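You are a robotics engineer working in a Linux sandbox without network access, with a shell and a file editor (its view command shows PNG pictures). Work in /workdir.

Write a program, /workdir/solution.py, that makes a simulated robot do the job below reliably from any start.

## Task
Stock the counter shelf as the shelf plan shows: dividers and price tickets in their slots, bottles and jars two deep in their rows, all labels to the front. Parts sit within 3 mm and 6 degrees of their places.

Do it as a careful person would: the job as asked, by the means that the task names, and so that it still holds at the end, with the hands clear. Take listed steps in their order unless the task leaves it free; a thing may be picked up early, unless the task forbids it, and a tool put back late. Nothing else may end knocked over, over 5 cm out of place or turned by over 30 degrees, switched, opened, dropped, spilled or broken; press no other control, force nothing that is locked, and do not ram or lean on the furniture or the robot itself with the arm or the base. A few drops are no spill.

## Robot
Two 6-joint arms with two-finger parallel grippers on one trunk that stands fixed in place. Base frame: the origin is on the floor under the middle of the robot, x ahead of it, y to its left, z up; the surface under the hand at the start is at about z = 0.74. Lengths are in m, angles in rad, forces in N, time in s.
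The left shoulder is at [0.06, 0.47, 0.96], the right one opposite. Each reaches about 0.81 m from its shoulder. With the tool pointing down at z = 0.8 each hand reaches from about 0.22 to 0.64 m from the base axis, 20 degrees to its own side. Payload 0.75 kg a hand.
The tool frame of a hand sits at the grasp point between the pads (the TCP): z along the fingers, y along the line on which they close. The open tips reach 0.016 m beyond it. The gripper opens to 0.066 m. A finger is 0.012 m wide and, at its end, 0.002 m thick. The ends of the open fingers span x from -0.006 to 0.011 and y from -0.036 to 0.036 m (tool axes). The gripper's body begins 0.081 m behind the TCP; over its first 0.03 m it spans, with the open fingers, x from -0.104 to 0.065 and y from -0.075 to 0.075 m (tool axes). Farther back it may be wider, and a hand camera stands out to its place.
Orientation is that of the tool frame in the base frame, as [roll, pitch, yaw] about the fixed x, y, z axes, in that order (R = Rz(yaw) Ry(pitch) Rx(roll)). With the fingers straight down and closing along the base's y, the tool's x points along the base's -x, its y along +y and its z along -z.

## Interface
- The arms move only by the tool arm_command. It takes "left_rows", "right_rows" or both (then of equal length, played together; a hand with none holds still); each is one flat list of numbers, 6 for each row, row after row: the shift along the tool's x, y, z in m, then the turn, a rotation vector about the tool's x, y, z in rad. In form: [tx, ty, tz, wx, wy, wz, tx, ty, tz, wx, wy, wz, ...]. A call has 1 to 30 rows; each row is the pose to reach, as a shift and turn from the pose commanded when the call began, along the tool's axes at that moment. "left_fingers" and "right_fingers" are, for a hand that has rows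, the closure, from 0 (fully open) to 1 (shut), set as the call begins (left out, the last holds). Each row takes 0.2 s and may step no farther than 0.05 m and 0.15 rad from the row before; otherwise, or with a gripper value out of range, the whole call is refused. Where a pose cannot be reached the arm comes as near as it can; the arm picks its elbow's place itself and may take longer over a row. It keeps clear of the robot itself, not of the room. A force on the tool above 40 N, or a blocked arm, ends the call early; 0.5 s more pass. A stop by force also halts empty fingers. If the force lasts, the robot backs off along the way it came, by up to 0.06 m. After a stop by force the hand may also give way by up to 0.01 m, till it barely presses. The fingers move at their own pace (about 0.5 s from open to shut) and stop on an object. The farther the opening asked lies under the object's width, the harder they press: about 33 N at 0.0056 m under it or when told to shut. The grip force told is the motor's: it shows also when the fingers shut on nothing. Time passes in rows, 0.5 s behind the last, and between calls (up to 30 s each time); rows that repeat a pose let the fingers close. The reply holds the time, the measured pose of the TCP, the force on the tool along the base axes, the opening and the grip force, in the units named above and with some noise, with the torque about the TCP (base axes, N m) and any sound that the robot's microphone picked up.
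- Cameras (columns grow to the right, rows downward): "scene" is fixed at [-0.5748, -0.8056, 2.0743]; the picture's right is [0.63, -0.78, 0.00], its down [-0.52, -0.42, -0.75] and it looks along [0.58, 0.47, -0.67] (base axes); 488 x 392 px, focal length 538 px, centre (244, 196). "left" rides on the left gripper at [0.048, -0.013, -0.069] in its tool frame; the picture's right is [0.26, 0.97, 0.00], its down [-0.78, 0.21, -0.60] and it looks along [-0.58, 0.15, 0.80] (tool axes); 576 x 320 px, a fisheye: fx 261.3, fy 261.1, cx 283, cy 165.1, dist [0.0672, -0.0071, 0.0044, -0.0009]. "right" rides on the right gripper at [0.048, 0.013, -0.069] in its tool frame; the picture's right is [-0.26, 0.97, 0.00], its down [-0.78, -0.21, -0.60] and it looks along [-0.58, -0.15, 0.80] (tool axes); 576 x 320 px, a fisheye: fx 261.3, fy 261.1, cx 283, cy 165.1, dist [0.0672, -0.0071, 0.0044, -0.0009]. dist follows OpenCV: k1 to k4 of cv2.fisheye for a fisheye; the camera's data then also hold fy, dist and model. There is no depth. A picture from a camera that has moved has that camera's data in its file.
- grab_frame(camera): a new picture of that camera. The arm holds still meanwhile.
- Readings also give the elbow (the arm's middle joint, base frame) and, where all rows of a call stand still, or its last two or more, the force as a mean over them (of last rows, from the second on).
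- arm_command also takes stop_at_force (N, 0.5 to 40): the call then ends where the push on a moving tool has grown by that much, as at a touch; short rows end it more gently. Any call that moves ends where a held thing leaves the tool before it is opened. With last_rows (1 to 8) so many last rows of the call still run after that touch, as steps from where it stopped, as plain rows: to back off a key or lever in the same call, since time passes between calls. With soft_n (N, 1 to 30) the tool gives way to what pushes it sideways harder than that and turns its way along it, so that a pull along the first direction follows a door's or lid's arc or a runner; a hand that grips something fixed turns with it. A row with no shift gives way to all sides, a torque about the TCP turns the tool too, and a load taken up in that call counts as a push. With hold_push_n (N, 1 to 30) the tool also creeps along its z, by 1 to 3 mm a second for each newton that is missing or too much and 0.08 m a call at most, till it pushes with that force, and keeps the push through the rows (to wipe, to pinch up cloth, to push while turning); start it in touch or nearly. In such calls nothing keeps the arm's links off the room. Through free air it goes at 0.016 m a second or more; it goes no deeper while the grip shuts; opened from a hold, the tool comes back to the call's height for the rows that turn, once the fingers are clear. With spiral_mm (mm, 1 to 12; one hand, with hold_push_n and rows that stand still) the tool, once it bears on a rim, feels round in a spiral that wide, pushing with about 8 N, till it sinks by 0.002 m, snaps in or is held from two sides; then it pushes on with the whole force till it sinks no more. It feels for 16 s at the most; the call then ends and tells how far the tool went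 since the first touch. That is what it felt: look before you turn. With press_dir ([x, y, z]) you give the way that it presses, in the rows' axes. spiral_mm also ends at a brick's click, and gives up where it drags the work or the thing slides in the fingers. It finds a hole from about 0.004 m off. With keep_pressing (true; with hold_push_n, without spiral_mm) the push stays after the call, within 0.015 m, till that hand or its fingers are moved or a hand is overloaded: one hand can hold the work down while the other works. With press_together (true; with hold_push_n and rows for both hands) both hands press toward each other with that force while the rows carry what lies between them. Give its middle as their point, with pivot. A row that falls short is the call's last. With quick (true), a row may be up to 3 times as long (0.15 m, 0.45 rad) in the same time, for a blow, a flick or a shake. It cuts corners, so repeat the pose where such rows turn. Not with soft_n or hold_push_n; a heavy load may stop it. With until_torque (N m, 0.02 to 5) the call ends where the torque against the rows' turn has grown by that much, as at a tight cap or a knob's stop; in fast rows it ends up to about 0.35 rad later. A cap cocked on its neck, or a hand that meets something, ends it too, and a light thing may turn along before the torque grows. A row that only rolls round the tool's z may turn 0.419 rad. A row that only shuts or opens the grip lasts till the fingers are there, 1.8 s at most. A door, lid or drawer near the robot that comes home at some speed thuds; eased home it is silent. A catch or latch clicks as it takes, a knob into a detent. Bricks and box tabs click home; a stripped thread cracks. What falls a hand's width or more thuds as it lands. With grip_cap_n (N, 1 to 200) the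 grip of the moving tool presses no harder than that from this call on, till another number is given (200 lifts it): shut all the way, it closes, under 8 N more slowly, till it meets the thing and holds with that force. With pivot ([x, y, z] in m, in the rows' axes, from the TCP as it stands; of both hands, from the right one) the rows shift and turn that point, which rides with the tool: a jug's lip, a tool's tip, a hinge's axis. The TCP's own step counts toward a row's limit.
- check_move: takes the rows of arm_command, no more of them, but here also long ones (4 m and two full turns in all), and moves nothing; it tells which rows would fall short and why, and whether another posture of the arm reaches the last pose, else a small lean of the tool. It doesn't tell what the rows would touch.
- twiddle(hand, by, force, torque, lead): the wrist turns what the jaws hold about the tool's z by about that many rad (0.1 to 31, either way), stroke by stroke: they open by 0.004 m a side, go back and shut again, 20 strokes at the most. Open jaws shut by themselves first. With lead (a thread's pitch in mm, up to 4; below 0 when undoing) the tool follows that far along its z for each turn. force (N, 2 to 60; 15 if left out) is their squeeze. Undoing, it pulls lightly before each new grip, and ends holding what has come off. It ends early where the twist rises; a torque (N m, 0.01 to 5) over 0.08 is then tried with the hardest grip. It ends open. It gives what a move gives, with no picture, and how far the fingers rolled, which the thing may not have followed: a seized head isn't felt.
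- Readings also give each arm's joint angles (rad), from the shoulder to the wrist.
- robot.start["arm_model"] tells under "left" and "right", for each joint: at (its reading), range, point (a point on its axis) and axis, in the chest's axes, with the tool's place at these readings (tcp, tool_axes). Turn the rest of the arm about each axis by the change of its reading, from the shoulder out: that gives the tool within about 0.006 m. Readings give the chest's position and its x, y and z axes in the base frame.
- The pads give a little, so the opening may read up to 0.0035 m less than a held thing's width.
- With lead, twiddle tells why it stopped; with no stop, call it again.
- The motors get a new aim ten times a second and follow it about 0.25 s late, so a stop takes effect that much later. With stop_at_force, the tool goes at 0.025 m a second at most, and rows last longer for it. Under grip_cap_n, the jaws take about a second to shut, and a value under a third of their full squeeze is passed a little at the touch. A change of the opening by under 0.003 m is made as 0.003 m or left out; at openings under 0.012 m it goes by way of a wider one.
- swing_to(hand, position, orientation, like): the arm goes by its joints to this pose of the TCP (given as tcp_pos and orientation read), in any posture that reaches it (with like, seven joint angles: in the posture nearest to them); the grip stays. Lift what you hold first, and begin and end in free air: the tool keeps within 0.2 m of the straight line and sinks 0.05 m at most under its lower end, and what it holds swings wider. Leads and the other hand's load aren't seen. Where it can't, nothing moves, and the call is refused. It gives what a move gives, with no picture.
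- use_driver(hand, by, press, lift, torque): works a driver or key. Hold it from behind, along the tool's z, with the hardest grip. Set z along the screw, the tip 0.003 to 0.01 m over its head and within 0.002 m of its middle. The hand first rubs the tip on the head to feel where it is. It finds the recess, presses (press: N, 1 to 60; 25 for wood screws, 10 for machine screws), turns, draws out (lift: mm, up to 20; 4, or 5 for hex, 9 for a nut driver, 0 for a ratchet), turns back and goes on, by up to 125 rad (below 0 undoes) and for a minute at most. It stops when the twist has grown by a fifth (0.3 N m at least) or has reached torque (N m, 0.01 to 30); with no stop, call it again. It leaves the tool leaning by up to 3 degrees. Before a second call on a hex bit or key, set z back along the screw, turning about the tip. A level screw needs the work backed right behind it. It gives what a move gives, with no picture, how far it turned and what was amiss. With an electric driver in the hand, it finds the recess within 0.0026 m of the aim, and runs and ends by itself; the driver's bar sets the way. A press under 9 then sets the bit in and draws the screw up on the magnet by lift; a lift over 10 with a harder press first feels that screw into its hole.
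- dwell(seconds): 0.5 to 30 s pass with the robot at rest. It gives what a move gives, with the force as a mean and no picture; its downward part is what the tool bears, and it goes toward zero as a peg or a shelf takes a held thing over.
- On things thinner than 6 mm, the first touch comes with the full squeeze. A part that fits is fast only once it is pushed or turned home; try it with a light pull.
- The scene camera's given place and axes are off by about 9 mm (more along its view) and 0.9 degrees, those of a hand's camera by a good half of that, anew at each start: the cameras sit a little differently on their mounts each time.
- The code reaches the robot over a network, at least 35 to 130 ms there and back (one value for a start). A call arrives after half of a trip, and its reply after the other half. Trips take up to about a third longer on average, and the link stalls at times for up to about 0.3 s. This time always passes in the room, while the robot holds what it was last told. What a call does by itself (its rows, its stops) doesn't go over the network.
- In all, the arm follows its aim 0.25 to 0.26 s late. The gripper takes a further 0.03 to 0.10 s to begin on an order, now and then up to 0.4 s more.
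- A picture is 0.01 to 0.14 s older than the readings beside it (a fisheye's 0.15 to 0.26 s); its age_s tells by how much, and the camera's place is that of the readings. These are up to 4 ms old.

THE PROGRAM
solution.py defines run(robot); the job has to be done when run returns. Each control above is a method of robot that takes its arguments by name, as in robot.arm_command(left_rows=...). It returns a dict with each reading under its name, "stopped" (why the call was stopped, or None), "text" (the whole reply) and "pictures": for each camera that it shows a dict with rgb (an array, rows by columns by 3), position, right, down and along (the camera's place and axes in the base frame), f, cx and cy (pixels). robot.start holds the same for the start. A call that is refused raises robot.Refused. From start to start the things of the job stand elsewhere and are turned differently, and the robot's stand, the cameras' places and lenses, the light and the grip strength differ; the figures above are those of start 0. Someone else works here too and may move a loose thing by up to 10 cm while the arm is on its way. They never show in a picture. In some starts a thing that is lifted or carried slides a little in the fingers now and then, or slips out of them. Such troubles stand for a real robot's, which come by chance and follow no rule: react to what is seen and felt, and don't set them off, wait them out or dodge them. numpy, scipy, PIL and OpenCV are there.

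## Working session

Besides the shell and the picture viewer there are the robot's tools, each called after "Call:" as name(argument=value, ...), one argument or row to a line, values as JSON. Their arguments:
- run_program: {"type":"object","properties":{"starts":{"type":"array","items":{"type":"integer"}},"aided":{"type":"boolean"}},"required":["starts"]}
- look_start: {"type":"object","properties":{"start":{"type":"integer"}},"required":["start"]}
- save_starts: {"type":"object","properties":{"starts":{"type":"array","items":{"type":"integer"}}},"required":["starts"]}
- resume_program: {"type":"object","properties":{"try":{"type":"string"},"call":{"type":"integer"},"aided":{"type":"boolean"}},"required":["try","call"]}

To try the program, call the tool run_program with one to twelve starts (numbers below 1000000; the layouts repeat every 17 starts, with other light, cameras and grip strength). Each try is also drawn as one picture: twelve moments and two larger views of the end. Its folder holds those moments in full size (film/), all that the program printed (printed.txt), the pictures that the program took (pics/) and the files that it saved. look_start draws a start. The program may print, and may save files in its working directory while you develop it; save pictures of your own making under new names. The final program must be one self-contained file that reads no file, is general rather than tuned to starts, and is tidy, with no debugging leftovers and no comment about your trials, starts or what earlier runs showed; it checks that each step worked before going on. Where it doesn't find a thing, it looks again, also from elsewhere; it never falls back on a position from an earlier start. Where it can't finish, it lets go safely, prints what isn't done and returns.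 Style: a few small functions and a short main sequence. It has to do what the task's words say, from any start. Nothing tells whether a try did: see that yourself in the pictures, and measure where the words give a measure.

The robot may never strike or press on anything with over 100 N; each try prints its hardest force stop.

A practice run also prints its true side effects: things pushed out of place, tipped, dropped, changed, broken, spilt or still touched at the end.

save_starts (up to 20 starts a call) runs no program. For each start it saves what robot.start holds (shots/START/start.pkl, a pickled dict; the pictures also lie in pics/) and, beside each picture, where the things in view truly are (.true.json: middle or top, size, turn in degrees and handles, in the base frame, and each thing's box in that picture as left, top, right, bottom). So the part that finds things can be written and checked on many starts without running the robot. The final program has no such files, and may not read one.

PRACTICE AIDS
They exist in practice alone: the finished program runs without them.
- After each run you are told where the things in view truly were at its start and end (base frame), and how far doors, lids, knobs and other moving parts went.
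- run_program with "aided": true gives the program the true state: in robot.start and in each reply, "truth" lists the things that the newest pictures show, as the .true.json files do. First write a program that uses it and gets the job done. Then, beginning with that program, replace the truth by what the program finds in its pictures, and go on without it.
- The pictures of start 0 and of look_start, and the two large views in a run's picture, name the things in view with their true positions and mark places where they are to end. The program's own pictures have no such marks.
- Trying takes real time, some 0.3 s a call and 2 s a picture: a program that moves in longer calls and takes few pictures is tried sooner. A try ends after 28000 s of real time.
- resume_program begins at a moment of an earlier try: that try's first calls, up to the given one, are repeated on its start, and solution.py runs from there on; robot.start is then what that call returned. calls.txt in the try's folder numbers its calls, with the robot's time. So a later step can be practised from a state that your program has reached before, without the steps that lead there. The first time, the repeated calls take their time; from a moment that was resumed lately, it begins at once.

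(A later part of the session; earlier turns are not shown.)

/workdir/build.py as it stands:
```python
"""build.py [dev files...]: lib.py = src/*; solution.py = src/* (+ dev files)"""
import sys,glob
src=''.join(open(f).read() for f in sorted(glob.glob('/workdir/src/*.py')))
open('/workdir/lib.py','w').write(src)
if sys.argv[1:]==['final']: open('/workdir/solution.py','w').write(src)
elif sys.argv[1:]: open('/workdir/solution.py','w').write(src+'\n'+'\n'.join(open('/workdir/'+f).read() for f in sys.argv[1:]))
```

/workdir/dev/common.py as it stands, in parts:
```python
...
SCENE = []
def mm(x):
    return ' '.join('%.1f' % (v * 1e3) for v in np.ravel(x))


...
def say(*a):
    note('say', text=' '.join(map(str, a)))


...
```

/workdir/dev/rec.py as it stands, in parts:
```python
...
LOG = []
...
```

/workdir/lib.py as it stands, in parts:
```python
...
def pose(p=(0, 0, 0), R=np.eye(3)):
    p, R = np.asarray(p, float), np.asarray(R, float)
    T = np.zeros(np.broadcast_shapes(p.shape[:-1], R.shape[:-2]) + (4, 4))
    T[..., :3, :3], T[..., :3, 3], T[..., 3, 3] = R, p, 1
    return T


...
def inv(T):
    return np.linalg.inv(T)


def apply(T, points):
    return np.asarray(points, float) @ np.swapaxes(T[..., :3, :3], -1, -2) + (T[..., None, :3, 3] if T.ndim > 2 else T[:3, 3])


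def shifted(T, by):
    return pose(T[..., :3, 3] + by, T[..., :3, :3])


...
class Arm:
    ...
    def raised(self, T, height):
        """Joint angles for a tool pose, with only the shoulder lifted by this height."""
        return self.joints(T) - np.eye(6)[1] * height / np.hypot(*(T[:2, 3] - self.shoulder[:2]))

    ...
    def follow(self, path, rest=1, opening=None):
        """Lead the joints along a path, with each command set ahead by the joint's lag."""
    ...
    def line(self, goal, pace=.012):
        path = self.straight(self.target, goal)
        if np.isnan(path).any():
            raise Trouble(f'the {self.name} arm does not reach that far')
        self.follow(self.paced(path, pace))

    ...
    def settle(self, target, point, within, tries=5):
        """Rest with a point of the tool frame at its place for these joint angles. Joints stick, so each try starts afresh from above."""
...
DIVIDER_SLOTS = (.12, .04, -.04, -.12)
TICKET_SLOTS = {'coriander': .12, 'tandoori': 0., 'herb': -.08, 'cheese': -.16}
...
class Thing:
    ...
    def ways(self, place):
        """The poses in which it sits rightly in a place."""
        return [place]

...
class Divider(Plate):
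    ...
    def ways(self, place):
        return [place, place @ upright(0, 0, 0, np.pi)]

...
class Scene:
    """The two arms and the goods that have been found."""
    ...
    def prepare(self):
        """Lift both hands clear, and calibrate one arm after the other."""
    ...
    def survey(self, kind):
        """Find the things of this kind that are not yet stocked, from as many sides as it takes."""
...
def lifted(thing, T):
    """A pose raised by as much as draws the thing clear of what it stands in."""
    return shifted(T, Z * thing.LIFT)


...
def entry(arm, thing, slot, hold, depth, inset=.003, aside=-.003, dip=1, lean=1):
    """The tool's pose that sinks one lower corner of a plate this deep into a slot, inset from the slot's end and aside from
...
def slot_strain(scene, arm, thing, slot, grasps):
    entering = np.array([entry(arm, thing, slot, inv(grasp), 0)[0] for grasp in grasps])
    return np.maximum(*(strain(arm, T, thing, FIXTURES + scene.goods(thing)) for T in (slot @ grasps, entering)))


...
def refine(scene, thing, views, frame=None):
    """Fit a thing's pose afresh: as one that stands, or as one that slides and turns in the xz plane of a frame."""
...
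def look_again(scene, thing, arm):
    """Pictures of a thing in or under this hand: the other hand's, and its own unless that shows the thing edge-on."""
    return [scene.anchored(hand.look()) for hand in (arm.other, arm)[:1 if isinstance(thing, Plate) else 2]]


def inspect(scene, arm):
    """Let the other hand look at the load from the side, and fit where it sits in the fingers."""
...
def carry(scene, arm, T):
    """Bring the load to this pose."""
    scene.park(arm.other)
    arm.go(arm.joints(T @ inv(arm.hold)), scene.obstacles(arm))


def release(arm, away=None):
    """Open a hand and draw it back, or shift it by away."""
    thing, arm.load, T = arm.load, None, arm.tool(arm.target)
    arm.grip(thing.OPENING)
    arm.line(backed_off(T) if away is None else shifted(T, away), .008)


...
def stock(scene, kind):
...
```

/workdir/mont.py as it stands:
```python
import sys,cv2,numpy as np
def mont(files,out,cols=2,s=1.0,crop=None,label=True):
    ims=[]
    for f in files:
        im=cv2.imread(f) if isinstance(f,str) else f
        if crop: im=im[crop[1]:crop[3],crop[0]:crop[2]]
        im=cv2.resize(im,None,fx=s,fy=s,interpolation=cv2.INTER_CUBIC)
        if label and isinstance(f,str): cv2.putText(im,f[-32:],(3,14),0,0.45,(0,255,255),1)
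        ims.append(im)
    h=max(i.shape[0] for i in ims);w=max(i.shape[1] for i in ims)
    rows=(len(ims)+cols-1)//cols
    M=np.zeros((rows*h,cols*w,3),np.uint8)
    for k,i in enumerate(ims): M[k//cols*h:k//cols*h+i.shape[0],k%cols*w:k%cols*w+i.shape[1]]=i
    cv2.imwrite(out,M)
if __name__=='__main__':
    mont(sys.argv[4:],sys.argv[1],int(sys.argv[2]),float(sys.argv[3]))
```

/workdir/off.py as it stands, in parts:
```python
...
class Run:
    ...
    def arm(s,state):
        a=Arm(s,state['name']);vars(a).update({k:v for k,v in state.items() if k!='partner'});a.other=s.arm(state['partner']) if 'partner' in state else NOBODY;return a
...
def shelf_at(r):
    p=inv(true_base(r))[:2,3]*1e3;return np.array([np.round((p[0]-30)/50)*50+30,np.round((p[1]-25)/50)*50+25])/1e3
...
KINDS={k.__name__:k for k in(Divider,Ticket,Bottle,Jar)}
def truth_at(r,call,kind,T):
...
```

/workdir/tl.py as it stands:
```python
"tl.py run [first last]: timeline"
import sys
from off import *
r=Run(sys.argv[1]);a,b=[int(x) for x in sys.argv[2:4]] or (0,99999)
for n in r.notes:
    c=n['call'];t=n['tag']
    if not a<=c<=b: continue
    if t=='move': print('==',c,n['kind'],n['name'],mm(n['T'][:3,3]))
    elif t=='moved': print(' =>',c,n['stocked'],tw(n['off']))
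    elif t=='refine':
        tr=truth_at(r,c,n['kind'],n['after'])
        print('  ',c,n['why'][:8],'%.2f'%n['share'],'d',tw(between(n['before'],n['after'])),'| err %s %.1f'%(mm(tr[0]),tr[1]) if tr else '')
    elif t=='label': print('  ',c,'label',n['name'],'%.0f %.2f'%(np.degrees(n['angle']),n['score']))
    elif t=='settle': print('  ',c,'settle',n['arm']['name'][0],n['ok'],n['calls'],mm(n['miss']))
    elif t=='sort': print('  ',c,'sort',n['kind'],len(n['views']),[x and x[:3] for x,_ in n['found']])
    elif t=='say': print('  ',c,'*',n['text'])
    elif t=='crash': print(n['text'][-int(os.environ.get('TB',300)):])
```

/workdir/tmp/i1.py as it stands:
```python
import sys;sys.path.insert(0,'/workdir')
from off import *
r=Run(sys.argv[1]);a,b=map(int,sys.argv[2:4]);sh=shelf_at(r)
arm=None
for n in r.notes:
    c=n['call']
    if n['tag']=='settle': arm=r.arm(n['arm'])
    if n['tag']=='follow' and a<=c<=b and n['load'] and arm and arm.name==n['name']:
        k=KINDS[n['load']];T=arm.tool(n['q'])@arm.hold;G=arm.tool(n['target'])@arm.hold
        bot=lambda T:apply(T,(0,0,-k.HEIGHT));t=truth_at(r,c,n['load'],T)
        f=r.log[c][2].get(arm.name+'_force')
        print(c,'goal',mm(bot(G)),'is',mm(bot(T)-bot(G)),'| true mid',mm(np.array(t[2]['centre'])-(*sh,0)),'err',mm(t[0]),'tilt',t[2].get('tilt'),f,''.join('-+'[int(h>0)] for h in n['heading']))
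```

```bash
cd /workdir && sed -i 's/a,b=\[int(x) for x in sys.argv\[2:4\]\] or (0,99999)/a,b=([int(x) for x in sys.argv[2:4]]+[99999] if sys.argv[2:] else [0,99999])[:2]/' tl.py && sed -i "s/and arm and arm.name==n\['name'\]:/and arm and arm.name==n['name'] and arm.hold is not None:/" tmp/i1.py; python3 tl.py 013_start3 78 | cut -c1-110; python3 tmp/i1.py 013_start3 85 140
```

```text
   81 take 0.58 d -0.5 0.5 -0.0/-0.1 0.0 -0.0 | err -1.3 -0.2 0.2 -0.4
   83 settle l True 1 0.3 -0.2 2.8
   88 inspect 0.83 d 3.0 -0.6 1.6/-0.4 -0.1 0.1 | err -0.7 0.1 1.0 0.1
   90 settle l True 1 -0.8 0.7 -0.4
   97 insert 0.74 d -0.2 0.1 -0.5/-0.0 2.2 0.1 | err -0.7 -0.8 1.1 0.1
   97 * off (0, 3.5) [0.52, 0.196, 0.788] 0 0.33
   102 inspect 0.82 d 1.0 0.1 -0.2/0.1 -2.3 -0.1 | err -0.3 -0.3 0.2 -0.2
   104 settle l True 1 -0.3 0.7 1.0
   111 insert 0.90 d -1.1 0.3 0.5/0.3 2.4 0.1 | err 0.0 -0.4 0.9 -0.2
   111 * off (0, -3.5) [0.523, 0.187, 0.802] 0 3.73
   116 inspect 0.78 d 1.1 -0.6 0.7/-0.4 -0.9 0.0 | err -0.6 0.1 1.2 -0.1
   118 settle l True 1 -0.8 0.8 0.2
   125 insert 0.82 d -5.5 0.6 2.6/0.0 2.7 0.3 | err -5.7 0.2 4.3 0.6
   125 * off (-2, 0) [0.52, 0.195, 0.788] 0 1.06
   130 inspect 0.75 d 5.6 -0.5 -2.4/-0.3 -2.9 -0.1 | err -0.1 -0.5 1.5 -0.1
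   132 settle l True 1 -0.2 1.2 0.4
   139 insert 0.78 d 0.2 0.2 -0.7/0.1 8.8 0.3 | err -0.8 -0.1 0.8 0.1
   139 * off (0, 0) [0.52, 0.194, 0.795] 7 1.87
 => 139 False 3.9 -0.9 7.5/-0.4 8.0 0.1
", line 1504, in move_plate
    insert(scene, scene.holder(thing), place)
    ~~~~~~^^^^^^^^^^^^^^^^^^^^^^^^^^^^^^^^^^^
  File "solution.py", line 1724, in insert
    if thing.off(place) > 1.3: raise Trouble('not in')
                               ^^^^^^^^^^^^^^^^^^^^^^^
<run_path>.Trouble: not in

91 goal 91.4 122.3 771.2 is 0.7 -0.4 4.6 | true mid 89.0 129.0 805.0 err 0.5 -0.3 1.9 tilt 13 [0.1, 0.3, 6.6] -++--+
92 goal 92.6 130.6 769.3 is 0.7 -6.3 5.2 | true mid 89.0 131.0 804.0 err 1.7 0.5 1.5 tilt 14 [3.7, -6.5, 0.9] --++--
93 goal 92.6 124.5 767.0 is -0.2 -4.2 1.1 | true mid 88.0 121.0 798.0 err 1.7 -0.5 2.0 tilt 3 [-5.2, 2.0, 0.1] ++--++
94 goal 86.6 123.5 767.0 is 4.3 -2.6 2.9 | true mid 87.0 121.0 800.0 err 1.0 0.2 1.7 tilt 5 [10.7, -6.4, -3.2] +-+--+
95 goal 87.8 123.5 761.0 is 2.8 -3.2 4.1 | true mid 89.0 121.0 795.0 err 1.2 -0.5 2.1 tilt 1 [-1.8, 2.9, 1.8] -+-++-
96 goal 89.8 123.5 751.0 is 1.1 -3.6 6.6 | true mid 90.0 121.0 788.0 err 0.7 -0.9 1.6 tilt 0 [-6.1, 3.2, 6.2] -+---+
98 goal 89.8 123.5 791.0 is 0.3 0.9 -0.5 | true mid 90.0 125.0 821.0 err 0.2 -0.7 1.5 tilt 0 [0.2, -0.3, -3.5] ---++-
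100 goal 92.4 119.9 796.5 is -0.4 0.3 -1.6 | true mid 90.0 121.0 825.0 err 0.9 -0.7 1.9 tilt 2 [-4.5, 2.5, -0.7] -+---+
103 goal 91.7 114.3 786.0 is -0.3 0.8 -1.9 | true mid 88.0 122.0 814.0 err 1.1 -0.3 1.3 tilt 12 [6.3, -3.4, -2.4] --++--
104 goal 92.6 113.8 779.1 is 0.1 0.6 0.7 | true mid 90.0 122.0 809.0 err 0.2 -0.8 1.9 tilt 13 [0.6, -0.7, 1.3] -++--+
105 goal 91.4 115.3 771.2 is 2.3 -0.3 5.3 | true mid 89.0 122.0 806.0 err 2.1 -0.2 1.6 tilt 13 [0.6, -0.5, 5.9] -++--+
106 goal 92.6 123.6 769.3 is 1.7 -1.8 4.9 | true mid 90.0 129.0 804.0 err 1.6 -0.4 1.3 tilt 13 [4.5, -3.3, 1.4] --++--
107 goal 92.6 117.5 767.0 is 2.4 1.8 2.0 | true mid 89.0 120.0 800.0 err 3.4 -0.7 0.8 tilt 0 [-4.2, 4.9, 1.3] ++--++
108 goal 86.6 116.5 767.0 is 2.3 -0.3 4.0 | true mid 83.0 117.0 802.0 err 3.1 -0.7 0.8 tilt 0 [6.6, -3.4, -0.3] +-+--+
109 goal 87.8 116.5 761.0 is 3.7 -3.8 9.3 | true mid 89.0 113.0 802.0 err 1.9 -0.0 0.3 tilt 0 [-6.6, 3.6, 7.5] -+-++-
110 goal 89.8 116.5 751.0 is 6.6 -6.0 19.4 | true mid 93.0 112.0 802.0 err 2.5 -1.0 0.4 tilt 0 [-8.9, 4.3, 16.2] -+---+
112 goal 89.8 116.5 791.0 is -0.4 1.4 -2.0 | true mid 88.0 118.0 821.0 err 1.4 -0.1 -0.0 tilt 2 [-1.2, -0.3, -2.9] ---++-
114 goal 93.6 119.3 795.6 is -1.2 1.0 -0.5 | true mid 89.0 121.0 827.0 err 2.2 -0.6 0.0 tilt 1 [-5.0, 2.8, 0.5] -+---+
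117 goal 92.3 118.1 784.2 is -0.4 2.0 -1.7 | true mid 87.0 127.0 813.0 err 1.7 -0.5 0.7 tilt 12 [5.1, -3.1, -2.0] --++--
118 goal 93.2 117.6 777.2 is -0.7 0.6 0.0 | true mid 87.0 125.0 808.0 err 2.0 -0.1 0.4 tilt 13 [0.8, -1.3, 1.6] -++--+
119 goal 89.4 118.8 771.2 is 1.6 -0.1 5.1 | true mid 87.0 126.0 806.0 err 1.3 -0.6 1.5 tilt 13 [-1.3, 1.7, 7.5] -++--+
120 goal 90.6 127.1 769.3 is 0.5 -5.0 4.9 | true mid 87.0 129.0 804.0 err 1.5 0.1 1.2 tilt 13 [4.7, -5.4, -0.2] --++--
121 goal 90.6 121.0 767.0 is 2.2 -0.4 2.8 | true mid 88.0 121.0 800.0 err 2.1 -0.1 1.6 tilt 3 [-1.9, 4.4, 0.1] ++--++
122 goal 84.6 120.0 767.0 is 6.6 0.8 5.0 | true mid 87.0 121.0 802.0 err 1.2 0.2 1.9 tilt 5 [11.4, -4.4, -2.8] +-+--+
123 goal 85.8 120.0 761.0 is 4.8 0.1 4.2 | true mid 89.0 121.0 795.0 err 1.2 -0.8 2.2 tilt 1 [-2.1, 3.0, 1.8] -+-++-
124 goal 87.8 120.0 751.0 is 3.7 -0.5 6.6 | true mid 90.0 121.0 788.0 err 1.3 -1.3 1.6 tilt 0 [-7.0, 5.3, 7.5] -+---+
126 goal 87.8 120.0 791.0 is 1.0 1.2 -1.8 | true mid 88.0 122.0 820.0 err 0.7 -0.9 1.2 tilt 1 [0.1, 0.3, -3.3] ---++-
128 goal 98.4 119.4 793.7 is -1.3 0.0 -1.2 | true mid 95.0 120.0 823.0 err 0.7 -0.4 1.5 tilt 3 [-4.9, 3.3, 0.8] -+---+
131 goal 92.3 118.3 785.2 is -0.8 0.7 -1.5 | true mid 89.0 126.0 813.0 err 0.3 -0.6 2.1 tilt 12 [5.2, -3.4, -3.1] --++--
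132 goal 93.2 117.8 778.3 is -0.0 0.9 0.3 | true mid 90.0 126.0 808.0 err 0.7 -0.9 1.8 tilt 12 [0.0, -0.3, 1.9] -++--+
133 goal 91.4 118.8 771.2 is 1.2 1.6 1.1 | true mid 87.0 127.0 802.0 err 3.1 -0.1 1.5 tilt 11 [0.0, 1.7, 2.0] -++--+
134 goal 92.6 127.1 769.3 is 0.4 -2.1 3.1 | true mid 88.0 132.0 802.0 err 2.5 -0.3 1.6 tilt 12 [4.3, -3.5, 0.3] --++--
135 goal 92.6 121.0 767.0 is 4.0 -0.6 5.2 | true mid 90.0 122.0 802.0 err 3.6 -1.3 2.0 tilt 1 [-3.7, 3.6, 4.9] ++--++
136 goal 86.6 120.0 767.0 is 2.7 -0.1 4.4 | true mid 84.0 121.0 802.0 err 2.5 -0.9 1.3 tilt 1 [7.2, -2.9, 0.0] +-+--+
137 goal 87.8 120.0 761.0 is 2.5 -0.9 4.3 | true mid 87.0 120.0 796.0 err 3.0 -0.7 1.3 tilt 6 [-3.7, 3.2, 4.2] -+-++-
138 goal 89.8 120.0 751.0 is 4.6 -1.7 13.2 | true mid 90.0 119.0 795.0 err 4.0 -0.4 1.2 tilt 7 [-7.7, 5.4, 12.6] -+---+
```

```bash
cd /workdir && python3 -c "import mujoco" 2>&1 | tail -1; python3 tl.py 013_start10 80 | cut -c1-110 | head -8; TB=900 python3 tl.py 013_start10 111 | grep -A1 'line' | head -20; python3 tmp/i1.py 013_start2 292 330 | cut -c1-150
```

```text
   80 take 0.75 d -2.5 0.1 -0.2/-0.4 -0.0 -0.1 | err -2.4 1.1 0.2 -0.3
   82 settle l True 1 0.2 -0.2 -0.3
   88 inspect 0.84 d 0.2 -0.8 0.3/-0.3 -0.3 -0.0 | err 0.6 0.6 0.2 -0.2
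   93 settle l False 4 -0.8 -1.0 1.6
   100 insert 0.81 d 2.8 0.1 -0.2/0.1 4.8 -0.0 | err 0.6 1.0 0.3 0.1
   100 * off (0, 3.5) [0.622, 0.145, 0.795] 7 1.79
   105 inspect 0.89 d -0.6 -0.2 -0.6/-0.1 1.1 -0.0 | err 0.0 1.6 -0.3 0.1
   110 settle l False 4 -0.9 -0.7 -3.5
  File "solution.py", line 1616, in <lambda>
    f = lambda *a, **k: new(old, *a, **k)
--
  File "solution.py", line 1696, in _
    old(scene, thing)
--
  File "solution.py", line 1504, in move_plate
    insert(scene, scene.holder(thing), place)
--
  File "solution.py", line 1716, in insert
    slide_in(arm, slot @ pose((off[0] / 1e3, side * off[1] / 1e3, 0)))
--
  File "solution.py", line 1446, in slide_in
    arm.line(entry(arm, thing, slot, arm.hold, *step)[0], .003)
    ~~~~~~~~^^^^^^^^^^^^^^^^^^^^^^^^^^^^^^^^^^^^^^^^^^^^^^^^^^^
  File "solution.py", line 471, in line
    raise Trouble(f'the {self.name} arm does not reach that far')
292 goal 94.3 -33.9 778.6 is -0.8 -0.7 -1.6 | true mid 89.0 -41.0 808.0 err 1.9 -0.1 0.2 tilt 13 [-1.7, -0.7, 0.6] -++--+
293 goal 91.5 -35.4 771.1 is 1.5 0.8 4.1 | true mid 89.0 -41.0 806.0 err 1.4 -0.3 0.4 tilt 13 [-0.7, -2.1, 4.9] -++--+
294 goal 92.6 -43.6 769.3 is 1.2 1.5 3.6 | true mid 89.0 -48.0 804.0 err 2.1 -0.7 0.0 tilt 13 [4.0, 3.0, -0.7] --+---
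295 goal 92.6 -37.5 767.0 is 2.1 -2.2 -0.1 | true mid 90.0 -39.0 798.0 err 2.1 -0.7 0.8 tilt 1 [-3.6, -4.8, 1.2] ++--++
296 goal 86.6 -36.5 767.0 is 5.8 -3.7 2.0 | true mid 88.0 -40.0 800.0 err 1.6 -0.2 0.8 tilt 3 [9.7, 3.9, -2.3] +-+--+
297 goal 87.8 -36.5 761.0 is 4.1 -3.1 1.2 | true mid 90.0 -39.0 794.0 err 1.7 -0.5 0.2 tilt 1 [-2.4, -3.6, -0.4] -+-++-
298 goal 89.8 -36.5 751.0 is 2.9 -2.9 6.0 | true mid 91.0 -39.0 789.0 err 1.5 -0.1 -0.0 tilt 2 [-11.8, -9.5, 9.5] -+---+
300 goal 89.8 -36.5 791.0 is 1.1 -2.7 -2.3 | true mid 90.0 -39.0 820.0 err 1.0 -0.2 0.7 tilt 1 [0.6, -0.2, -4.3] ---++-
302 goal 93.3 -39.9 795.4 is -1.0 -0.1 0.1 | true mid 89.0 -40.0 827.0 err 1.8 0.0 0.5 tilt 2 [-4.6, -3.1, 0.2] -+---+
305 goal 95.5 -38.4 784.8 is -0.7 -0.5 -3.6 | true mid 90.0 -45.0 812.0 err 1.9 -0.3 0.5 tilt 12 [4.4, 3.2, -2.7] --++-+
306 goal 96.3 -37.8 777.9 is 1.0 -0.6 0.6 | true mid 92.0 -45.0 809.0 err 2.0 -0.0 0.7 tilt 13 [0.6, 0.1, 1.7] -++--+
307 goal 93.5 -38.9 771.1 is 2.2 0.3 3.9 | true mid 92.0 -45.0 806.0 err 1.0 -0.3 0.2 tilt 13 [0.7, 0.7, 6.5] -++--+
308 goal 94.6 -47.1 769.3 is 0.2 3.8 3.9 | true mid 90.0 -50.0 804.0 err 2.2 -0.1 0.3 tilt 13 [5.4, 6.0, -1.9] --+---
309 goal 94.6 -41.0 767.0 is 1.7 1.4 1.4 | true mid 92.0 -40.0 800.0 err 1.5 0.2 0.3 tilt 2 [-3.4, -3.0, 2.0] ++--++
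310 goal 88.6 -40.0 767.0 is 4.3 -1.0 0.5 | true mid 88.0 -41.0 798.0 err 2.1 -0.1 1.3 tilt 3 [9.3, 5.6, -3.5] +-+--+
311 goal 89.8 -40.0 761.0 is 2.3 0.3 1.2 | true mid 90.0 -40.0 793.0 err 2.0 0.1 1.2 tilt 2 [-3.1, -3.5, 0.7] -+-++-
312 goal 91.8 -40.0 751.0 is 1.4 0.6 7.0 | true mid 91.0 -39.0 790.0 err 2.0 -0.5 0.0 tilt 2 [-11.4, -6.7, 9.7] -+---+
314 goal 91.8 -40.0 791.0 is 1.0 0.3 -2.3 | true mid 91.0 -40.0 820.0 err 1.8 0.4 0.7 tilt 2 [-0.6, 0.2, -3.4] ---++-
316 goal 93.9 -39.9 795.7 is -0.4 0.3 -1.1 | true mid 90.0 -39.0 826.0 err 2.0 -0.6 0.6 tilt 1 [-3.9, -2.7, 1.3] -+---+
319 goal 94.2 -38.2 785.4 is -0.9 -1.5 -3.8 | true mid 88.0 -46.0 812.0 err 1.8 0.0 0.8 tilt 12 [4.7, 4.0, -2.4] --+--+
320 goal 95.0 -37.5 778.5 is -0.2 -1.7 0.2 | true mid 89.0 -45.0 809.0 err 2.0 -0.8 0.8 tilt 13 [0.3, -0.2, 2.0] -++--+
321 goal 95.0 -37.5 778.5 is 0.8 0.8 0.0 | true mid 90.0 -43.0 809.0 err 1.9 -0.5 0.6 tilt 13 [0.6, 1.2, 0.8] -++--+
322 goal 91.5 -38.9 771.1 is 2.4 1.3 4.7 | true mid 90.0 -44.0 806.0 err 1.2 -0.5 1.0 tilt 13 [-1.9, -0.8, 4.9] -++--+
323 goal 92.6 -47.1 769.3 is 1.2 4.5 3.9 | true mid 89.0 -49.0 803.0 err 2.0 -0.6 1.3 tilt 13 [4.0, 5.3, -0.1] --+--+
324 goal 92.6 -41.0 767.0 is 2.0 1.0 1.4 | true mid 89.0 -40.0 800.0 err 3.0 -0.0 0.3 tilt 1 [-3.0, -4.9, 0.6] ++--+-
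325 goal 86.6 -40.0 767.0 is 2.9 0.7 2.4 | true mid 84.0 -40.0 801.0 err 2.9 0.5 0.2 tilt 1 [6.2, 2.2, -0.9] +-+--+
326 goal 87.8 -40.0 761.0 is 3.2 1.0 3.0 | true mid 87.0 -39.0 796.0 err 3.7 -0.1 0.0 tilt 6 [-5.8, -6.5, 4.7] -+-++-
327 goal 89.8 -40.0 751.0 is 5.9 1.5 11.3 | true mid 91.0 -39.0 794.0 err 4.1 0.3 0.3 tilt 6 [-7.4, -6.3, 10.1] -+---+
```

```bash
cd /workdir && cat > dev/ins2.py <<'E'
KIND = Divider
def true_now(robot, thing):
    L = [t for t in LOG[-1][2].get('truth', []) if type(thing).__name__.lower() in t['name']]
    B = inv(SCENE[0].arms[0].base); c = apply(B, apply(thing.T, (0, 0, -thing.HEIGHT / 2)))
    return min(L, key=lambda t: np.linalg.norm(np.array(t['centre']) - c))

H = KIND.SUNK * 1e3
VARIANTS = {
 'a': [(6, 3, 4, 1, 1), (12, 3, 1, 1, 0), (14, -3, 0, 1, 0), (13, -2, 0, 0, 0), (H + 5, 0, 0, 0, 0)],
 'b': [(7, -3, 4, 1, 1), (12, -3, 1, 1, 0), (13, -2, 0, 0, 0), (H + 5, 0, 0, 0, 0)],
 'c': [(6, 3, 4, 1, 1), (10, 3, 1, 1, 0), (H + 5, -3, 0, .3, 0), (H + 5, 0, 0, 0, 0)],
 'd': [(7, 3, 3, 1, .6), (12, 3, 1, 1, 0), (14, -3, 0, 1, 0), (13, -2, 0, 0, 0), (H + 5, 0, 0, 0, 0)],
 'e': [(6, 3, 4, 1, 1), (12, 3, 1, 1, 0), (14, -3, 0, 1, 0), (13, -2, 0, 0, 0), (H + 2, 3, 0, 0, 0), (H + 4, -2, 0, 0, 0), (H + 5, 0, 0, 0, 0)],
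}
RNG = np.random.default_rng(5)
STATS = {k: [] for k in VARIANTS}


def slide(arm, slot, steps):
    thing = arm.load
    tool, corner = entry(arm, thing, slot, arm.hold, 0, .003, -.003, 1, steps[0][4])
    arm.line(shifted(tool, Z * .01))
    arm.settle(arm.raised(tool, .003), corner, (.0015, .0015, .003), 2)
    arm.follow([arm.raised(tool, height) for height in (.001, -.001, -.003, -.004)])
    for step in steps:
        arm.line(entry(arm, thing, slot, arm.hold, *(np.array(step) / (1e3, 1e3, 1e3, 1, 1)))[0], .003)


def insert(scene, arm, place):
    thing = arm.load
    slot = min(thing.ways(place), key=lambda slot: slot_strain(scene, arm, thing, slot, inv(arm.hold)[None])[0])
    keys = list(VARIANTS) * 2
    while keys or thing.off(place) > 1:
        key = keys.pop() if keys else 'e'
        off = RNG.uniform(-1, 1, 2) * (.0015, .0012)
        arm.line(lifted(thing, slot) @ inv(arm.hold)) if thing.off(place) < 6 else carry(scene, arm, lifted(thing, slot))
        inspect(scene, arm)
        slide(arm, slot @ pose((*off, 0)), VARIANTS[key])
        t = true_now(arm.robot, thing)
        up = int(round((t['centre'][2] - place[2, 3] + thing.HEIGHT / 2) * 1e3))
        say('trial', key, mm(off), up, t.get('tilt'))
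        STATS[key].append(up)
        if not keys:
            refine(scene, thing, look_again(scene, thing, arm))
    release(arm)
    refine(scene, thing, look_again(scene, thing, arm), thing.T)


@recorded
def run(robot):
    scene = Scene(robot)
    scene.prepare()
    for kind in Divider, Ticket, Bottle, Jar:
        scene.survey(kind)
    try:
        stock(scene, KIND)
    finally:
        print(' '.join(k + ':' + ''.join('%x' % min(max(u, 0), 15) for u in v) for k, v in STATS.items()))
E
python3 build.py dev/rec.py dev/common.py dev/ins2.py
```

```text
(no output)
```

Call:
run_program(
  starts=[3,2,8,10],
  aided=true,
)

```text
start 3: the program ran to its end; ended at 1478 s after 680 calls; force stops 0; side effects: none; picture: runs/014_start3/film.png
truly, at the start (base frame, m): shelf divider middle [0.418, 0.458, 0.778], turned 0.0 degrees; shelf divider middle [0.417, 0.42, 0.778], turned 0.0 degrees; shelf divider middle [0.417, 0.382, 0.778], turned 0.0 degrees; shelf divider middle [0.417, 0.344, 0.778], turned 0.0 degrees; herb price ticket middle [0.308, 0.169, 0.772], turned -75.0 degrees; cheese price ticket middle [0.329, 0.088, 0.772], turned -75.0 degrees; coriander price ticket middle [0.35, 0.008, 0.772], turned -75.0 degrees; tandoori price ticket middle [0.371, -0.072, 0.772], turned -75.0 degrees; coriander sauce bottle middle [0.565, 0.456, 0.842], turned -63.0 degrees; coriander sauce bottle middle [0.555, 0.381, 0.842], turned -108.0 degrees; coriander sauce bottle middle [0.64, 0.446, 0.842], turned -148.0 degrees; coriander sauce bottle middle [0.63, 0.371, 0.842], turned -78.0 degrees; herb dip jar middle [0.407, -0.211, 0.788], turned -139.0 degrees; tandoori dip jar middle [0.379, -0.29, 0.788], turned -94.0 degrees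; cheese dip jar middle [0.487, -0.238, 0.788], turned -69.0 degrees; herb dip jar middle [0.459, -0.318, 0.788], turned -104.0 degrees
truly, at the end (base frame, m): shelf divider middle [0.52, -0.045, 0.788], turned -180.0 degrees; shelf divider middle [0.519, 0.035, 0.788], turned 0.0 degrees; shelf divider middle [0.52, 0.115, 0.788], turned 0.0 degrees; shelf divider middle [0.52, 0.195, 0.788], turned 0.0 degrees; herb price ticket middle [0.308, 0.169, 0.772], turned -75.0 degrees; cheese price ticket middle [0.329, 0.089, 0.772], turned -75.0 degrees; coriander price ticket middle [0.35, 0.008, 0.772], turned -75.0 degrees; tandoori price ticket middle [0.371, -0.071, 0.772], turned -75.0 degrees; coriander sauce bottle middle [0.565, 0.456, 0.842], turned -63.0 degrees; coriander sauce bottle middle [0.555, 0.381, 0.842], turned -108.0 degrees; coriander sauce bottle middle [0.64, 0.446, 0.842], turned -148.0 degrees; coriander sauce bottle middle [0.63, 0.371, 0.842], turned -78.0 degrees; herb dip jar middle [0.407, -0.211, 0.788], turned -139.0 degrees; tandoori dip jar middle [0.379, -0.29, 0.788], turned -94.0 degrees; cheese dip jar middle [0.487, -0.238, 0.788], turned -69.0 degrees; herb dip jar middle [0.459, -0.318, 0.788], turned -104.0 degrees
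a:2e23216a b:e2511135 c:26130304 d:3eee00ee e:121e313401281

start 2: the program ran to its end; ended at 377 s after 154 calls; force stops 1, the hardest at 40 N; side effects: promo divider is still touched; picture: runs/014_start2/film.png
truly, at the start (base frame, m): shelf divider middle [0.362, 0.271, 0.778], turned -6.0 degrees; shelf divider middle [0.358, 0.233, 0.778], turned -6.0 degrees; shelf divider middle [0.354, 0.195, 0.778], turned -6.0 degrees; shelf divider middle [0.35, 0.158, 0.778], turned -6.0 degrees; herb price ticket middle [0.359, -0.047, 0.772], turned -90.0 degrees; cheese price ticket middle [0.359, -0.13, 0.772], turned -90.0 degrees; coriander price ticket middle [0.358, -0.213, 0.772], turned -90.0 degrees; tandoori price ticket middle [0.358, -0.296, 0.772], turned -90.0 degrees; coriander sauce bottle middle [0.614, 0.132, 0.842], turned -22.0 degrees; coriander sauce bottle middle [0.656, 0.068, 0.842], turned -67.0 degrees; coriander sauce bottle middle [0.678, 0.173, 0.842], turned -107.0 degrees; coriander sauce bottle middle [0.72, 0.11, 0.842], turned -37.0 degrees; herb dip jar middle [0.405, -0.483, 0.788], turned -104.0 degrees; tandoori dip jar middle [0.427, -0.563, 0.788], turned -59.0 degrees; cheese dip jar middle [0.487, -0.46, 0.788], turned -34.0 degrees; herb dip jar middle [0.509, -0.541, 0.788], turned -69.0 degrees
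truly, at the end (base frame, m): shelf divider middle [0.362, 0.271, 0.778], turned -6.0 degrees; shelf divider middle [0.358, 0.233, 0.778], turned -6.0 degrees; shelf divider middle [0.518, 0.002, 0.802], turned -1.0 degrees; shelf divider middle [0.35, 0.158, 0.778], turned -6.0 degrees; herb price ticket middle [0.359, -0.047, 0.772], turned -90.0 degrees; cheese price ticket middle [0.359, -0.13, 0.772], turned -90.0 degrees; coriander price ticket middle [0.358, -0.213, 0.772], turned -90.0 degrees; tandoori price ticket middle [0.358, -0.296, 0.772], turned -90.0 degrees; coriander sauce bottle middle [0.614, 0.132, 0.842], turned -22.0 degrees; coriander sauce bottle middle [0.656, 0.068, 0.842], turned -67.0 degrees; coriander sauce bottle middle [0.678, 0.173, 0.842], turned -107.0 degrees; coriander sauce bottle middle [0.72, 0.11, 0.842], turned -37.0 degrees; herb dip jar middle [0.405, -0.483, 0.788], turned -104.0 degrees; tandoori dip jar middle [0.427, -0.563, 0.788], turned -59.0 degrees; cheese dip jar middle [0.487, -0.46, 0.788], turned -34.0 degrees; herb dip jar middle [0.509, -0.541, 0.788], turned -69.0 degrees
STOP 153 stopped in row 6 (left hand): the force on the tool passed its limit at 40 N (the readings
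a:0 b:2 c:0 d:e e:3
<run_path>.Trouble: the left arm stopped in row 6 (left hand): the force on the tool passed its limit at 40 N (the readings are from after the stop);

start 8: the program ran to its end; ended at 637 s after 267 calls; force stops 0; side effects: promo divider is still touched; picture: runs/014_start8/film.png
truly, at the start (base frame, m): shelf divider middle [0.404, 0.333, 0.778], turned 12.0 degrees; shelf divider middle [0.412, 0.296, 0.778], turned 12.0 degrees; shelf divider middle [0.421, 0.258, 0.778], turned 12.0 degrees; shelf divider middle [0.429, 0.221, 0.778], turned 12.0 degrees; herb price ticket middle [0.38, 0.082, 0.772], turned -91.0 degrees; cheese price ticket middle [0.379, -0.001, 0.772], turned -91.0 degrees; coriander price ticket middle [0.378, -0.084, 0.772], turned -91.0 degrees; tandoori price ticket middle [0.376, -0.167, 0.772], turned -91.0 degrees; coriander sauce bottle middle [0.6, 0.35, 0.842], turned -61.0 degrees; coriander sauce bottle middle [0.592, 0.275, 0.842], turned -106.0 degrees; coriander sauce bottle middle [0.676, 0.342, 0.842], turned -146.0 degrees; coriander sauce bottle middle [0.667, 0.267, 0.842], turned -76.0 degrees; herb dip jar middle [0.405, -0.31, 0.788], turned -139.0 degrees; tandoori dip jar middle [0.379, -0.389, 0.788], turned -94.0 degrees; cheese dip jar middle [0.486, -0.337, 0.788], turned -69.0 degrees; herb dip jar middle [0.459, -0.417, 0.788], turned -104.0 degrees
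truly, at the end (base frame, m): shelf divider middle [0.57, 0.095, 0.788], turned 0.0 degrees; shelf divider middle [0.575, 0.015, 0.846], turned 0.0 degrees; shelf divider middle [0.421, 0.258, 0.778], turned 13.0 degrees; shelf divider middle [0.429, 0.221, 0.778], turned 13.0 degrees; herb price ticket middle [0.38, 0.082, 0.772], turned -91.0 degrees; cheese price ticket middle [0.379, -0.001, 0.772], turned -91.0 degrees; coriander price ticket middle [0.378, -0.084, 0.772], turned -91.0 degrees; tandoori price ticket middle [0.376, -0.167, 0.772], turned -91.0 degrees; coriander sauce bottle middle [0.6, 0.35, 0.842], turned -61.0 degrees; coriander sauce bottle middle [0.592, 0.275, 0.842], turned -106.0 degrees; coriander sauce bottle middle [0.676, 0.342, 0.842], turned -146.0 degrees; coriander sauce bottle middle [0.667, 0.267, 0.842], turned -76.0 degrees; herb dip jar middle [0.405, -0.31, 0.788], turned -139.0 degrees; tandoori dip jar middle [0.379, -0.389, 0.788], turned -94.0 degrees; cheese dip jar middle [0.486, -0.337, 0.788], turned -69.0 degrees; herb dip jar middle [0.459, -0.417, 0.788], turned -104.0 degrees
a:2e b:ee c:11 d:e8f e:8e33
<run_path>.Trouble: the divider is not seen where it should be

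start 10: the program ran to its end; ended at 1417 s after 657 calls; force stops 1, the hardest at 55 N; side effects: none; picture: runs/014_start10/film.png
truly, at the start (base frame, m): shelf divider middle [0.477, 0.423, 0.778], turned -16.0 degrees; shelf divider middle [0.466, 0.387, 0.778], turned -16.0 degrees; shelf divider middle [0.455, 0.35, 0.778], turned -16.0 degrees; shelf divider middle [0.445, 0.314, 0.778], turned -16.0 degrees; herb price ticket middle [0.444, 0.184, 0.772], turned -87.0 degrees; cheese price ticket middle [0.449, 0.102, 0.772], turned -87.0 degrees; coriander price ticket middle [0.454, 0.019, 0.772], turned -87.0 degrees; tandoori price ticket middle [0.459, -0.064, 0.772], turned -87.0 degrees; coriander sauce bottle middle [0.748, 0.378, 0.842], turned -58.0 degrees; coriander sauce bottle middle [0.744, 0.302, 0.842], turned -103.0 degrees; coriander sauce bottle middle [0.824, 0.374, 0.842], turned -143.0 degrees; coriander sauce bottle middle [0.82, 0.298, 0.842], turned -73.0 degrees; herb dip jar middle [0.486, -0.253, 0.788], turned -127.0 degrees; tandoori dip jar middle [0.476, -0.337, 0.788], turned -82.0 degrees; cheese dip jar middle [0.57, -0.264, 0.788], turned -57.0 degrees; herb dip jar middle [0.56, -0.347, 0.788], turned -92.0 degrees
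truly, at the end (base frame, m): shelf divider middle [0.477, 0.421, 0.778], turned -17.0 degrees; shelf divider middle [0.622, -0.01, 0.802], turned 180.0 degrees; shelf divider middle [0.62, 0.065, 0.788], turned -180.0 degrees; shelf divider middle [0.62, 0.145, 0.788], turned -180.0 degrees; herb price ticket middle [0.444, 0.184, 0.772], turned -87.0 degrees; coriander price ticket middle [0.454, 0.019, 0.772], turned -87.0 degrees; tandoori price ticket middle [0.459, -0.064, 0.772], turned -87.0 degrees; coriander sauce bottle middle [0.748, 0.378, 0.842], turned -58.0 degrees; coriander sauce bottle middle [0.744, 0.302, 0.842], turned -103.0 degrees; coriander sauce bottle middle [0.824, 0.374, 0.842], turned -143.0 degrees; coriander sauce bottle middle [0.82, 0.298, 0.842], turned -73.0 degrees; herb dip jar middle [0.486, -0.253, 0.788], turned -127.0 degrees; tandoori dip jar middle [0.476, -0.337, 0.788], turned -82.0 degrees; cheese dip jar middle [0.57, -0.264, 0.788], turned -57.0 degrees; herb dip jar middle [0.56, -0.347, 0.788], turned -92.0 degrees; tandoori dip jar middle [0.655, -0.274, 0.788], turned -142.0 degrees
STOP 656 stopped in row 4 (right hand): the force on the tool passed its limit at 55 N (the reading
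a:e0101f b:ee200f c:e1775e d:0e0eeb e:032004fffffffffff
<run_path>.Trouble: the right arm stopped in row 4 (right hand): the force on the tool passed its limit at 55 N (the readings are from after the stop)
```

```bash
cd /workdir && export OMP_NUM_THREADS=1 OPENBLAS_NUM_THREADS=1 && cat > tmp/i2.py <<'E'
"per trial: true corner path"
import sys;sys.path.insert(0,'/workdir')
from off import *
for d in sys.argv[1:]:
  r=Run(d);sh=shelf_at(r);arm=None;rows=[];insp=None
  for n in r.notes:
    c=n['call']
    if n['tag']=='refine' and n['why']=='inspect':
        t=truth_at(r,c,n['kind'],n['after']);insp='%.2f err %s'%(n['share'],mm(t[0]))
    if n['tag']=='settle' and n['arm']['hold'] is not None: arm=r.arm(n['arm']);rows=[];miss=mm(n['miss'])
    if n['tag']=='follow' and n['load'] and arm and arm.name==n['name']:
        k=KINDS[n['load']];T=arm.tool(n['q'])@arm.hold;t=truth_at(r,c,n['load'],T);p=np.array(t[2]['centre'])-(*sh,0)
        ys=DIVIDER_SLOTS if k is Divider else list(TICKET_SLOTS.values());y=min(ys,key=lambda y:abs(y-p[1]));x=.09 if k is Divider else .01
        rows.append('%d,%d,%d/%d'%(*np.round((p-(x,y,.788 if k is Divider else .794))*1e3),t[2].get('tilt',0)))
    if n['tag']=='say' and n['text'].startswith('trial'):
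        if os.environ.get('ALL') or int(n['text'].split()[4])>4: print(c,arm.name[0],n['text'][6:],'|',insp,'| miss',miss,'|',' '.join(rows))
E
python3 tmp/i2.py 014_start3 014_start2 014_start8; python3 tmp/i2.py 014_start10 | head -14
```

```text
131 l b -0.3 -1.1 14 0 | 0.80 err 0.3 1.1 -0.3 | miss 0.4 0.7 -0.0 | -1,3,17/13 -4,7,17/14 -3,-2,14/1 2,-6,14/0 4,-7,14/0
167 l d -0.2 1.1 14 1 | 0.76 err -0.1 1.3 0.0 | miss 0.5 0.1 0.6 | 0,2,18/9 1,3,16/9 3,-2,14/1 -1,-2,14/1 2,-5,14/1 5,-6,14/1
177 l c 1.2 0.8 6 6 | 0.78 err -0.3 1.8 -0.1 | miss 0.2 -0.9 -0.6 | 2,4,17/14 3,9,16/14 1,0,12/1 -1,-1,8/5 -2,-1,6/6
198 l a 0.5 -1.1 14 1 | 0.81 err 0.2 1.8 -0.5 | miss 0.1 0.3 0.0 | 1,3,17/13 2,7,17/14 4,-1,14/1 -1,-4,14/1 4,-7,14/1 7,-8,14/1
226 l e 1.1 -1.0 14 1 | 0.86 err 0.1 1.3 0.1 | miss 1.2 0.3 -0.8 | 2,3,17/14 2,8,17/14 5,-2,14/1 1,-4,14/1 3,-7,14/1 7,-8,14/1 6,-7,14/2 7,-8,14/1
277 l d 1.1 -1.2 14 0 | 0.80 err 0.0 0.0 -0.2 | miss 0.7 1.1 0.0 | 2,1,19/9 2,2,19/9 4,-2,14/1 -2,-2,14/1 2,-5,14/0 4,-7,14/0
297 l b 0.0 -0.2 5 5 | 0.75 err 0.0 -0.1 0.3 | miss -0.1 0.2 -0.3 | 0,5,18/13 -4,10,17/14 -4,1,13/1 -1,0,7/7 2,0,5/5
334 l d -1.1 0.5 14 0 | 0.81 err -0.4 -0.0 -0.0 | miss -0.8 0.4 -0.8 | -1,2,18/9 -1,4,18/9 7,6,17/1 3,8,17/1 5,5,14/0 8,3,14/0
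549 r d 0.9 -0.7 14 0 | 0.94 err -0.3 -1.0 0.3 | miss -1.0 0.7 0.2 | 0,2,19/9 0,-2,18/10 2,4,19/5 -1,3,19/5 0,4,14/1 4,8,14/0
585 r a 0.3 1.1 6 6 | 0.92 err -0.3 -0.5 -0.2 | miss -1.0 0.7 -0.4 | 0,-4,18/13 -1,-8,17/13 1,0,10/2 0,-1,10/2 1,0,6/6 3,1,6/6
614 r d 0.9 -0.8 14 0 | 0.92 err -0.8 -0.3 0.7 | miss 1.2 -0.5 0.4 | 2,1,19/9 0,-2,19/10 3,6,20/5 2,5,20/6 2,6,15/1 4,8,14/0
635 r b -0.3 0.1 5 0 | 0.93 err -0.2 -0.6 0.9 | miss -0.8 0.7 -0.5 | 1,-3,18/13 -3,-9,17/13 -3,-1,13/5 0,0,6/0 1,0,5/0
646 r a -0.1 1.1 10 4 | 0.80 err -0.5 -1.1 0.3 | miss -0.5 -0.1 0.7 | 1,-4,17/13 1,-8,16/13 3,0,12/4 1,0,13/4 0,1,9/3 1,1,10/4
661 r e -0.5 -0.2 8 6 | 0.81 err -0.0 -2.1 -0.6 | miss -0.5 0.9 -0.2 | 0,-1,18/13 0,-7,15/13 2,1,10/4 1,0,10/5 -1,1,9/3 4,1,8/6 3,0,9/6 4,1,8/6
114 l d 0.0 -0.5 14 1 | 0.82 err -0.3 0.4 0.2 | miss -0.5 0.2 -1.6 | 0,1,19/9 0,3,19/10 3,-2,14/1 0,-2,14/1 1,-4,14/1 3,-7,14/1
100 l e 0.9 0.7 8 7 | 0.76 err -0.4 0.5 0.2 | miss 0.7 -0.2 0.1 | 0,7,15/13 -1,8,13/13 5,0,13/1 8,-1,13/1 6,0,9/5 4,0,8/6 5,-1,8/6 5,-1,8/7
112 l d 0.0 -0.5 14 1 | 0.85 err 0.0 0.5 0.4 | miss -0.7 -0.8 -0.1 | 0,-1,18/9 0,2,17/9 3,-3,17/3 6,-7,14/1 6,-4,15/2 5,-4,14/1
135 l b -0.3 -1.1 14 2 | 0.86 err 0.0 1.0 -0.5 | miss -0.8 -0.4 -0.5 | -1,2,18/13 5,5,18/13 8,-6,15/2 6,-4,15/1 6,-4,14/2
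161 l e 0.5 -0.6 14 2 | 0.82 err 0.7 1.4 -0.8 | miss 0.6 -0.5 -1.1 | 1,3,18/14 0,8,13/14 3,-2,16/4 3,-5,16/5 6,-5,14/2 3,-4,14/2 7,-7,14/1 7,-6,14/2
173 l d -0.2 1.1 8 6 | 0.78 err 0.7 1.7 -0.5 | miss -0.3 -0.9 0.9 | -1,1,19/10 1,5,17/9 2,0,14/1 8,-1,14/0 5,0,9/5 5,0,8/6
195 l b -0.3 -0.0 14 1 | 0.78 err 0.0 1.5 -0.9 | miss 0.7 -0.7 1.1 | 0,3,18/14 5,5,18/14 6,-6,14/1 5,-4,15/1 5,-4,14/1
207 l a 0.5 -1.1 14 1 | 0.82 err 0.6 1.4 -0.2 | miss -0.4 -1.2 1.7 | 0,2,19/13 0,8,15/14 3,-2,16/4 4,-6,17/5 5,-7,14/2 5,-7,14/1
264 l d 0.5 0.9 17 18 | 0.85 err 0.1 1.0 0.3 | miss 0.1 -0.6 -0.5 | 2,1,18/9 1,7,17/9 6,2,29/15 1,2,27/14 3,0,18/18 6,0,17/18
124 l c -1.3 -0.3 14 2 | 0.81 err 0.4 1.2 -0.9 | miss 0.4 1.1 -0.8 | 1,4,18/14 1,8,14/14 5,0,14/1 8,-4,14/1 8,-3,14/2
136 l b -0.3 -1.1 14 1 | 0.84 err 0.4 1.7 -0.2 | miss 0.4 1.9 0.6 | 0,5,18/14 5,5,18/14 5,-5,19/4 5,-4,14/1 5,-4,14/1
148 l a -1.4 1.2 14 2 | 0.78 err -0.2 1.6 -0.8 | miss -0.4 0.1 -1.7 | 2,2,18/14 0,6,17/14 4,-4,17/3 8,-7,14/1 7,-5,15/2 6,-5,14/2
175 l d -0.2 1.1 14 1 | 0.79 err 0.1 2.1 -1.1 | miss 0.7 -0.4 1.8 | 0,-3,16/9 -1,0,16/9 3,-4,14/1 8,-7,14/1 6,-4,14/2 6,-5,14/1
197 l b -0.3 -0.0 14 1 | 0.83 err 0.1 1.0 -0.1 | miss -0.7 0.5 -0.3 | 0,5,18/14 4,5,18/14 8,-5,14/2 7,-3,14/2 7,-4,14/1
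260 l c 0.5 0.9 7 7 | 0.79 err -0.6 0.6 0.8 | miss -0.4 0.5 -1.0 | 0,3,18/13 0,7,17/14 0,-1,10/4 -1,-1,7/7 -1,-2,7/7
305 l d 0.0 -0.2 14 0 | 0.88 err -0.1 0.5 0.3 | miss -0.1 1.4 -0.2 | 1,1,18/8 1,2,18/9 4,-2,14/1 -1,-2,14/1 1,-5,14/0 4,-7,14/0
315 l c -0.9 -0.4 7 7 | 0.83 err 0.3 0.7 0.6 | miss -0.1 0.6 1.7 | 2,4,17/13 2,6,17/13 3,0,9/4 1,0,7/7 4,-1,7/7
393 r d -0.8 -0.4 14 0 | 0.91 err -0.4 -0.4 0.6 | miss -0.9 -0.6 -1.2 | 2,0,19/9 1,-1,19/9 2,3,18/4 0,2,18/4 2,2,14/0 5,6,14/0
404 r c 0.9 0.0 5 4 | 0.95 err -0.3 -0.3 0.6 | miss -0.9 0.5 -0.3 | 0,-2,18/14 -2,-9,17/14 0,0,13/1 1,-1,7/3 2,0,5/4
454 r d -0.4 1.1 11 3 | 0.93 err -0.1 -1.4 -0.1 | miss -0.3 0.4 -0.1 | 1,-1,18/9 2,-6,18/9 4,0,12/2 1,-1,12/3 0,0,10/2 4,0,11/3
465 r c -0.3 1.0 14 0 | 0.86 err -0.3 -1.6 -0.5 | miss -0.1 0.8 0.4 | 1,-4,18/13 1,-9,17/13 5,0,15/1 5,0,14/0 6,0,14/0
476 r b 0.2 -0.6 15 1 | 0.86 err 0.2 -1.2 -0.1 | miss 0.9 -0.2 -0.9 | 2,-2,21/13 -2,-7,22/14 -1,0,21/6 3,4,15/1 5,6,15/1
488 r a 0.7 0.4 16 1 | 0.85 err 0.1 -1.6 -0.1 | miss 0.9 -0.4 -0.4 | 1,-3,21/13 0,-5,22/14 4,0,20/5 1,-1,20/5 1,3,15/1 1,4,16/1
```

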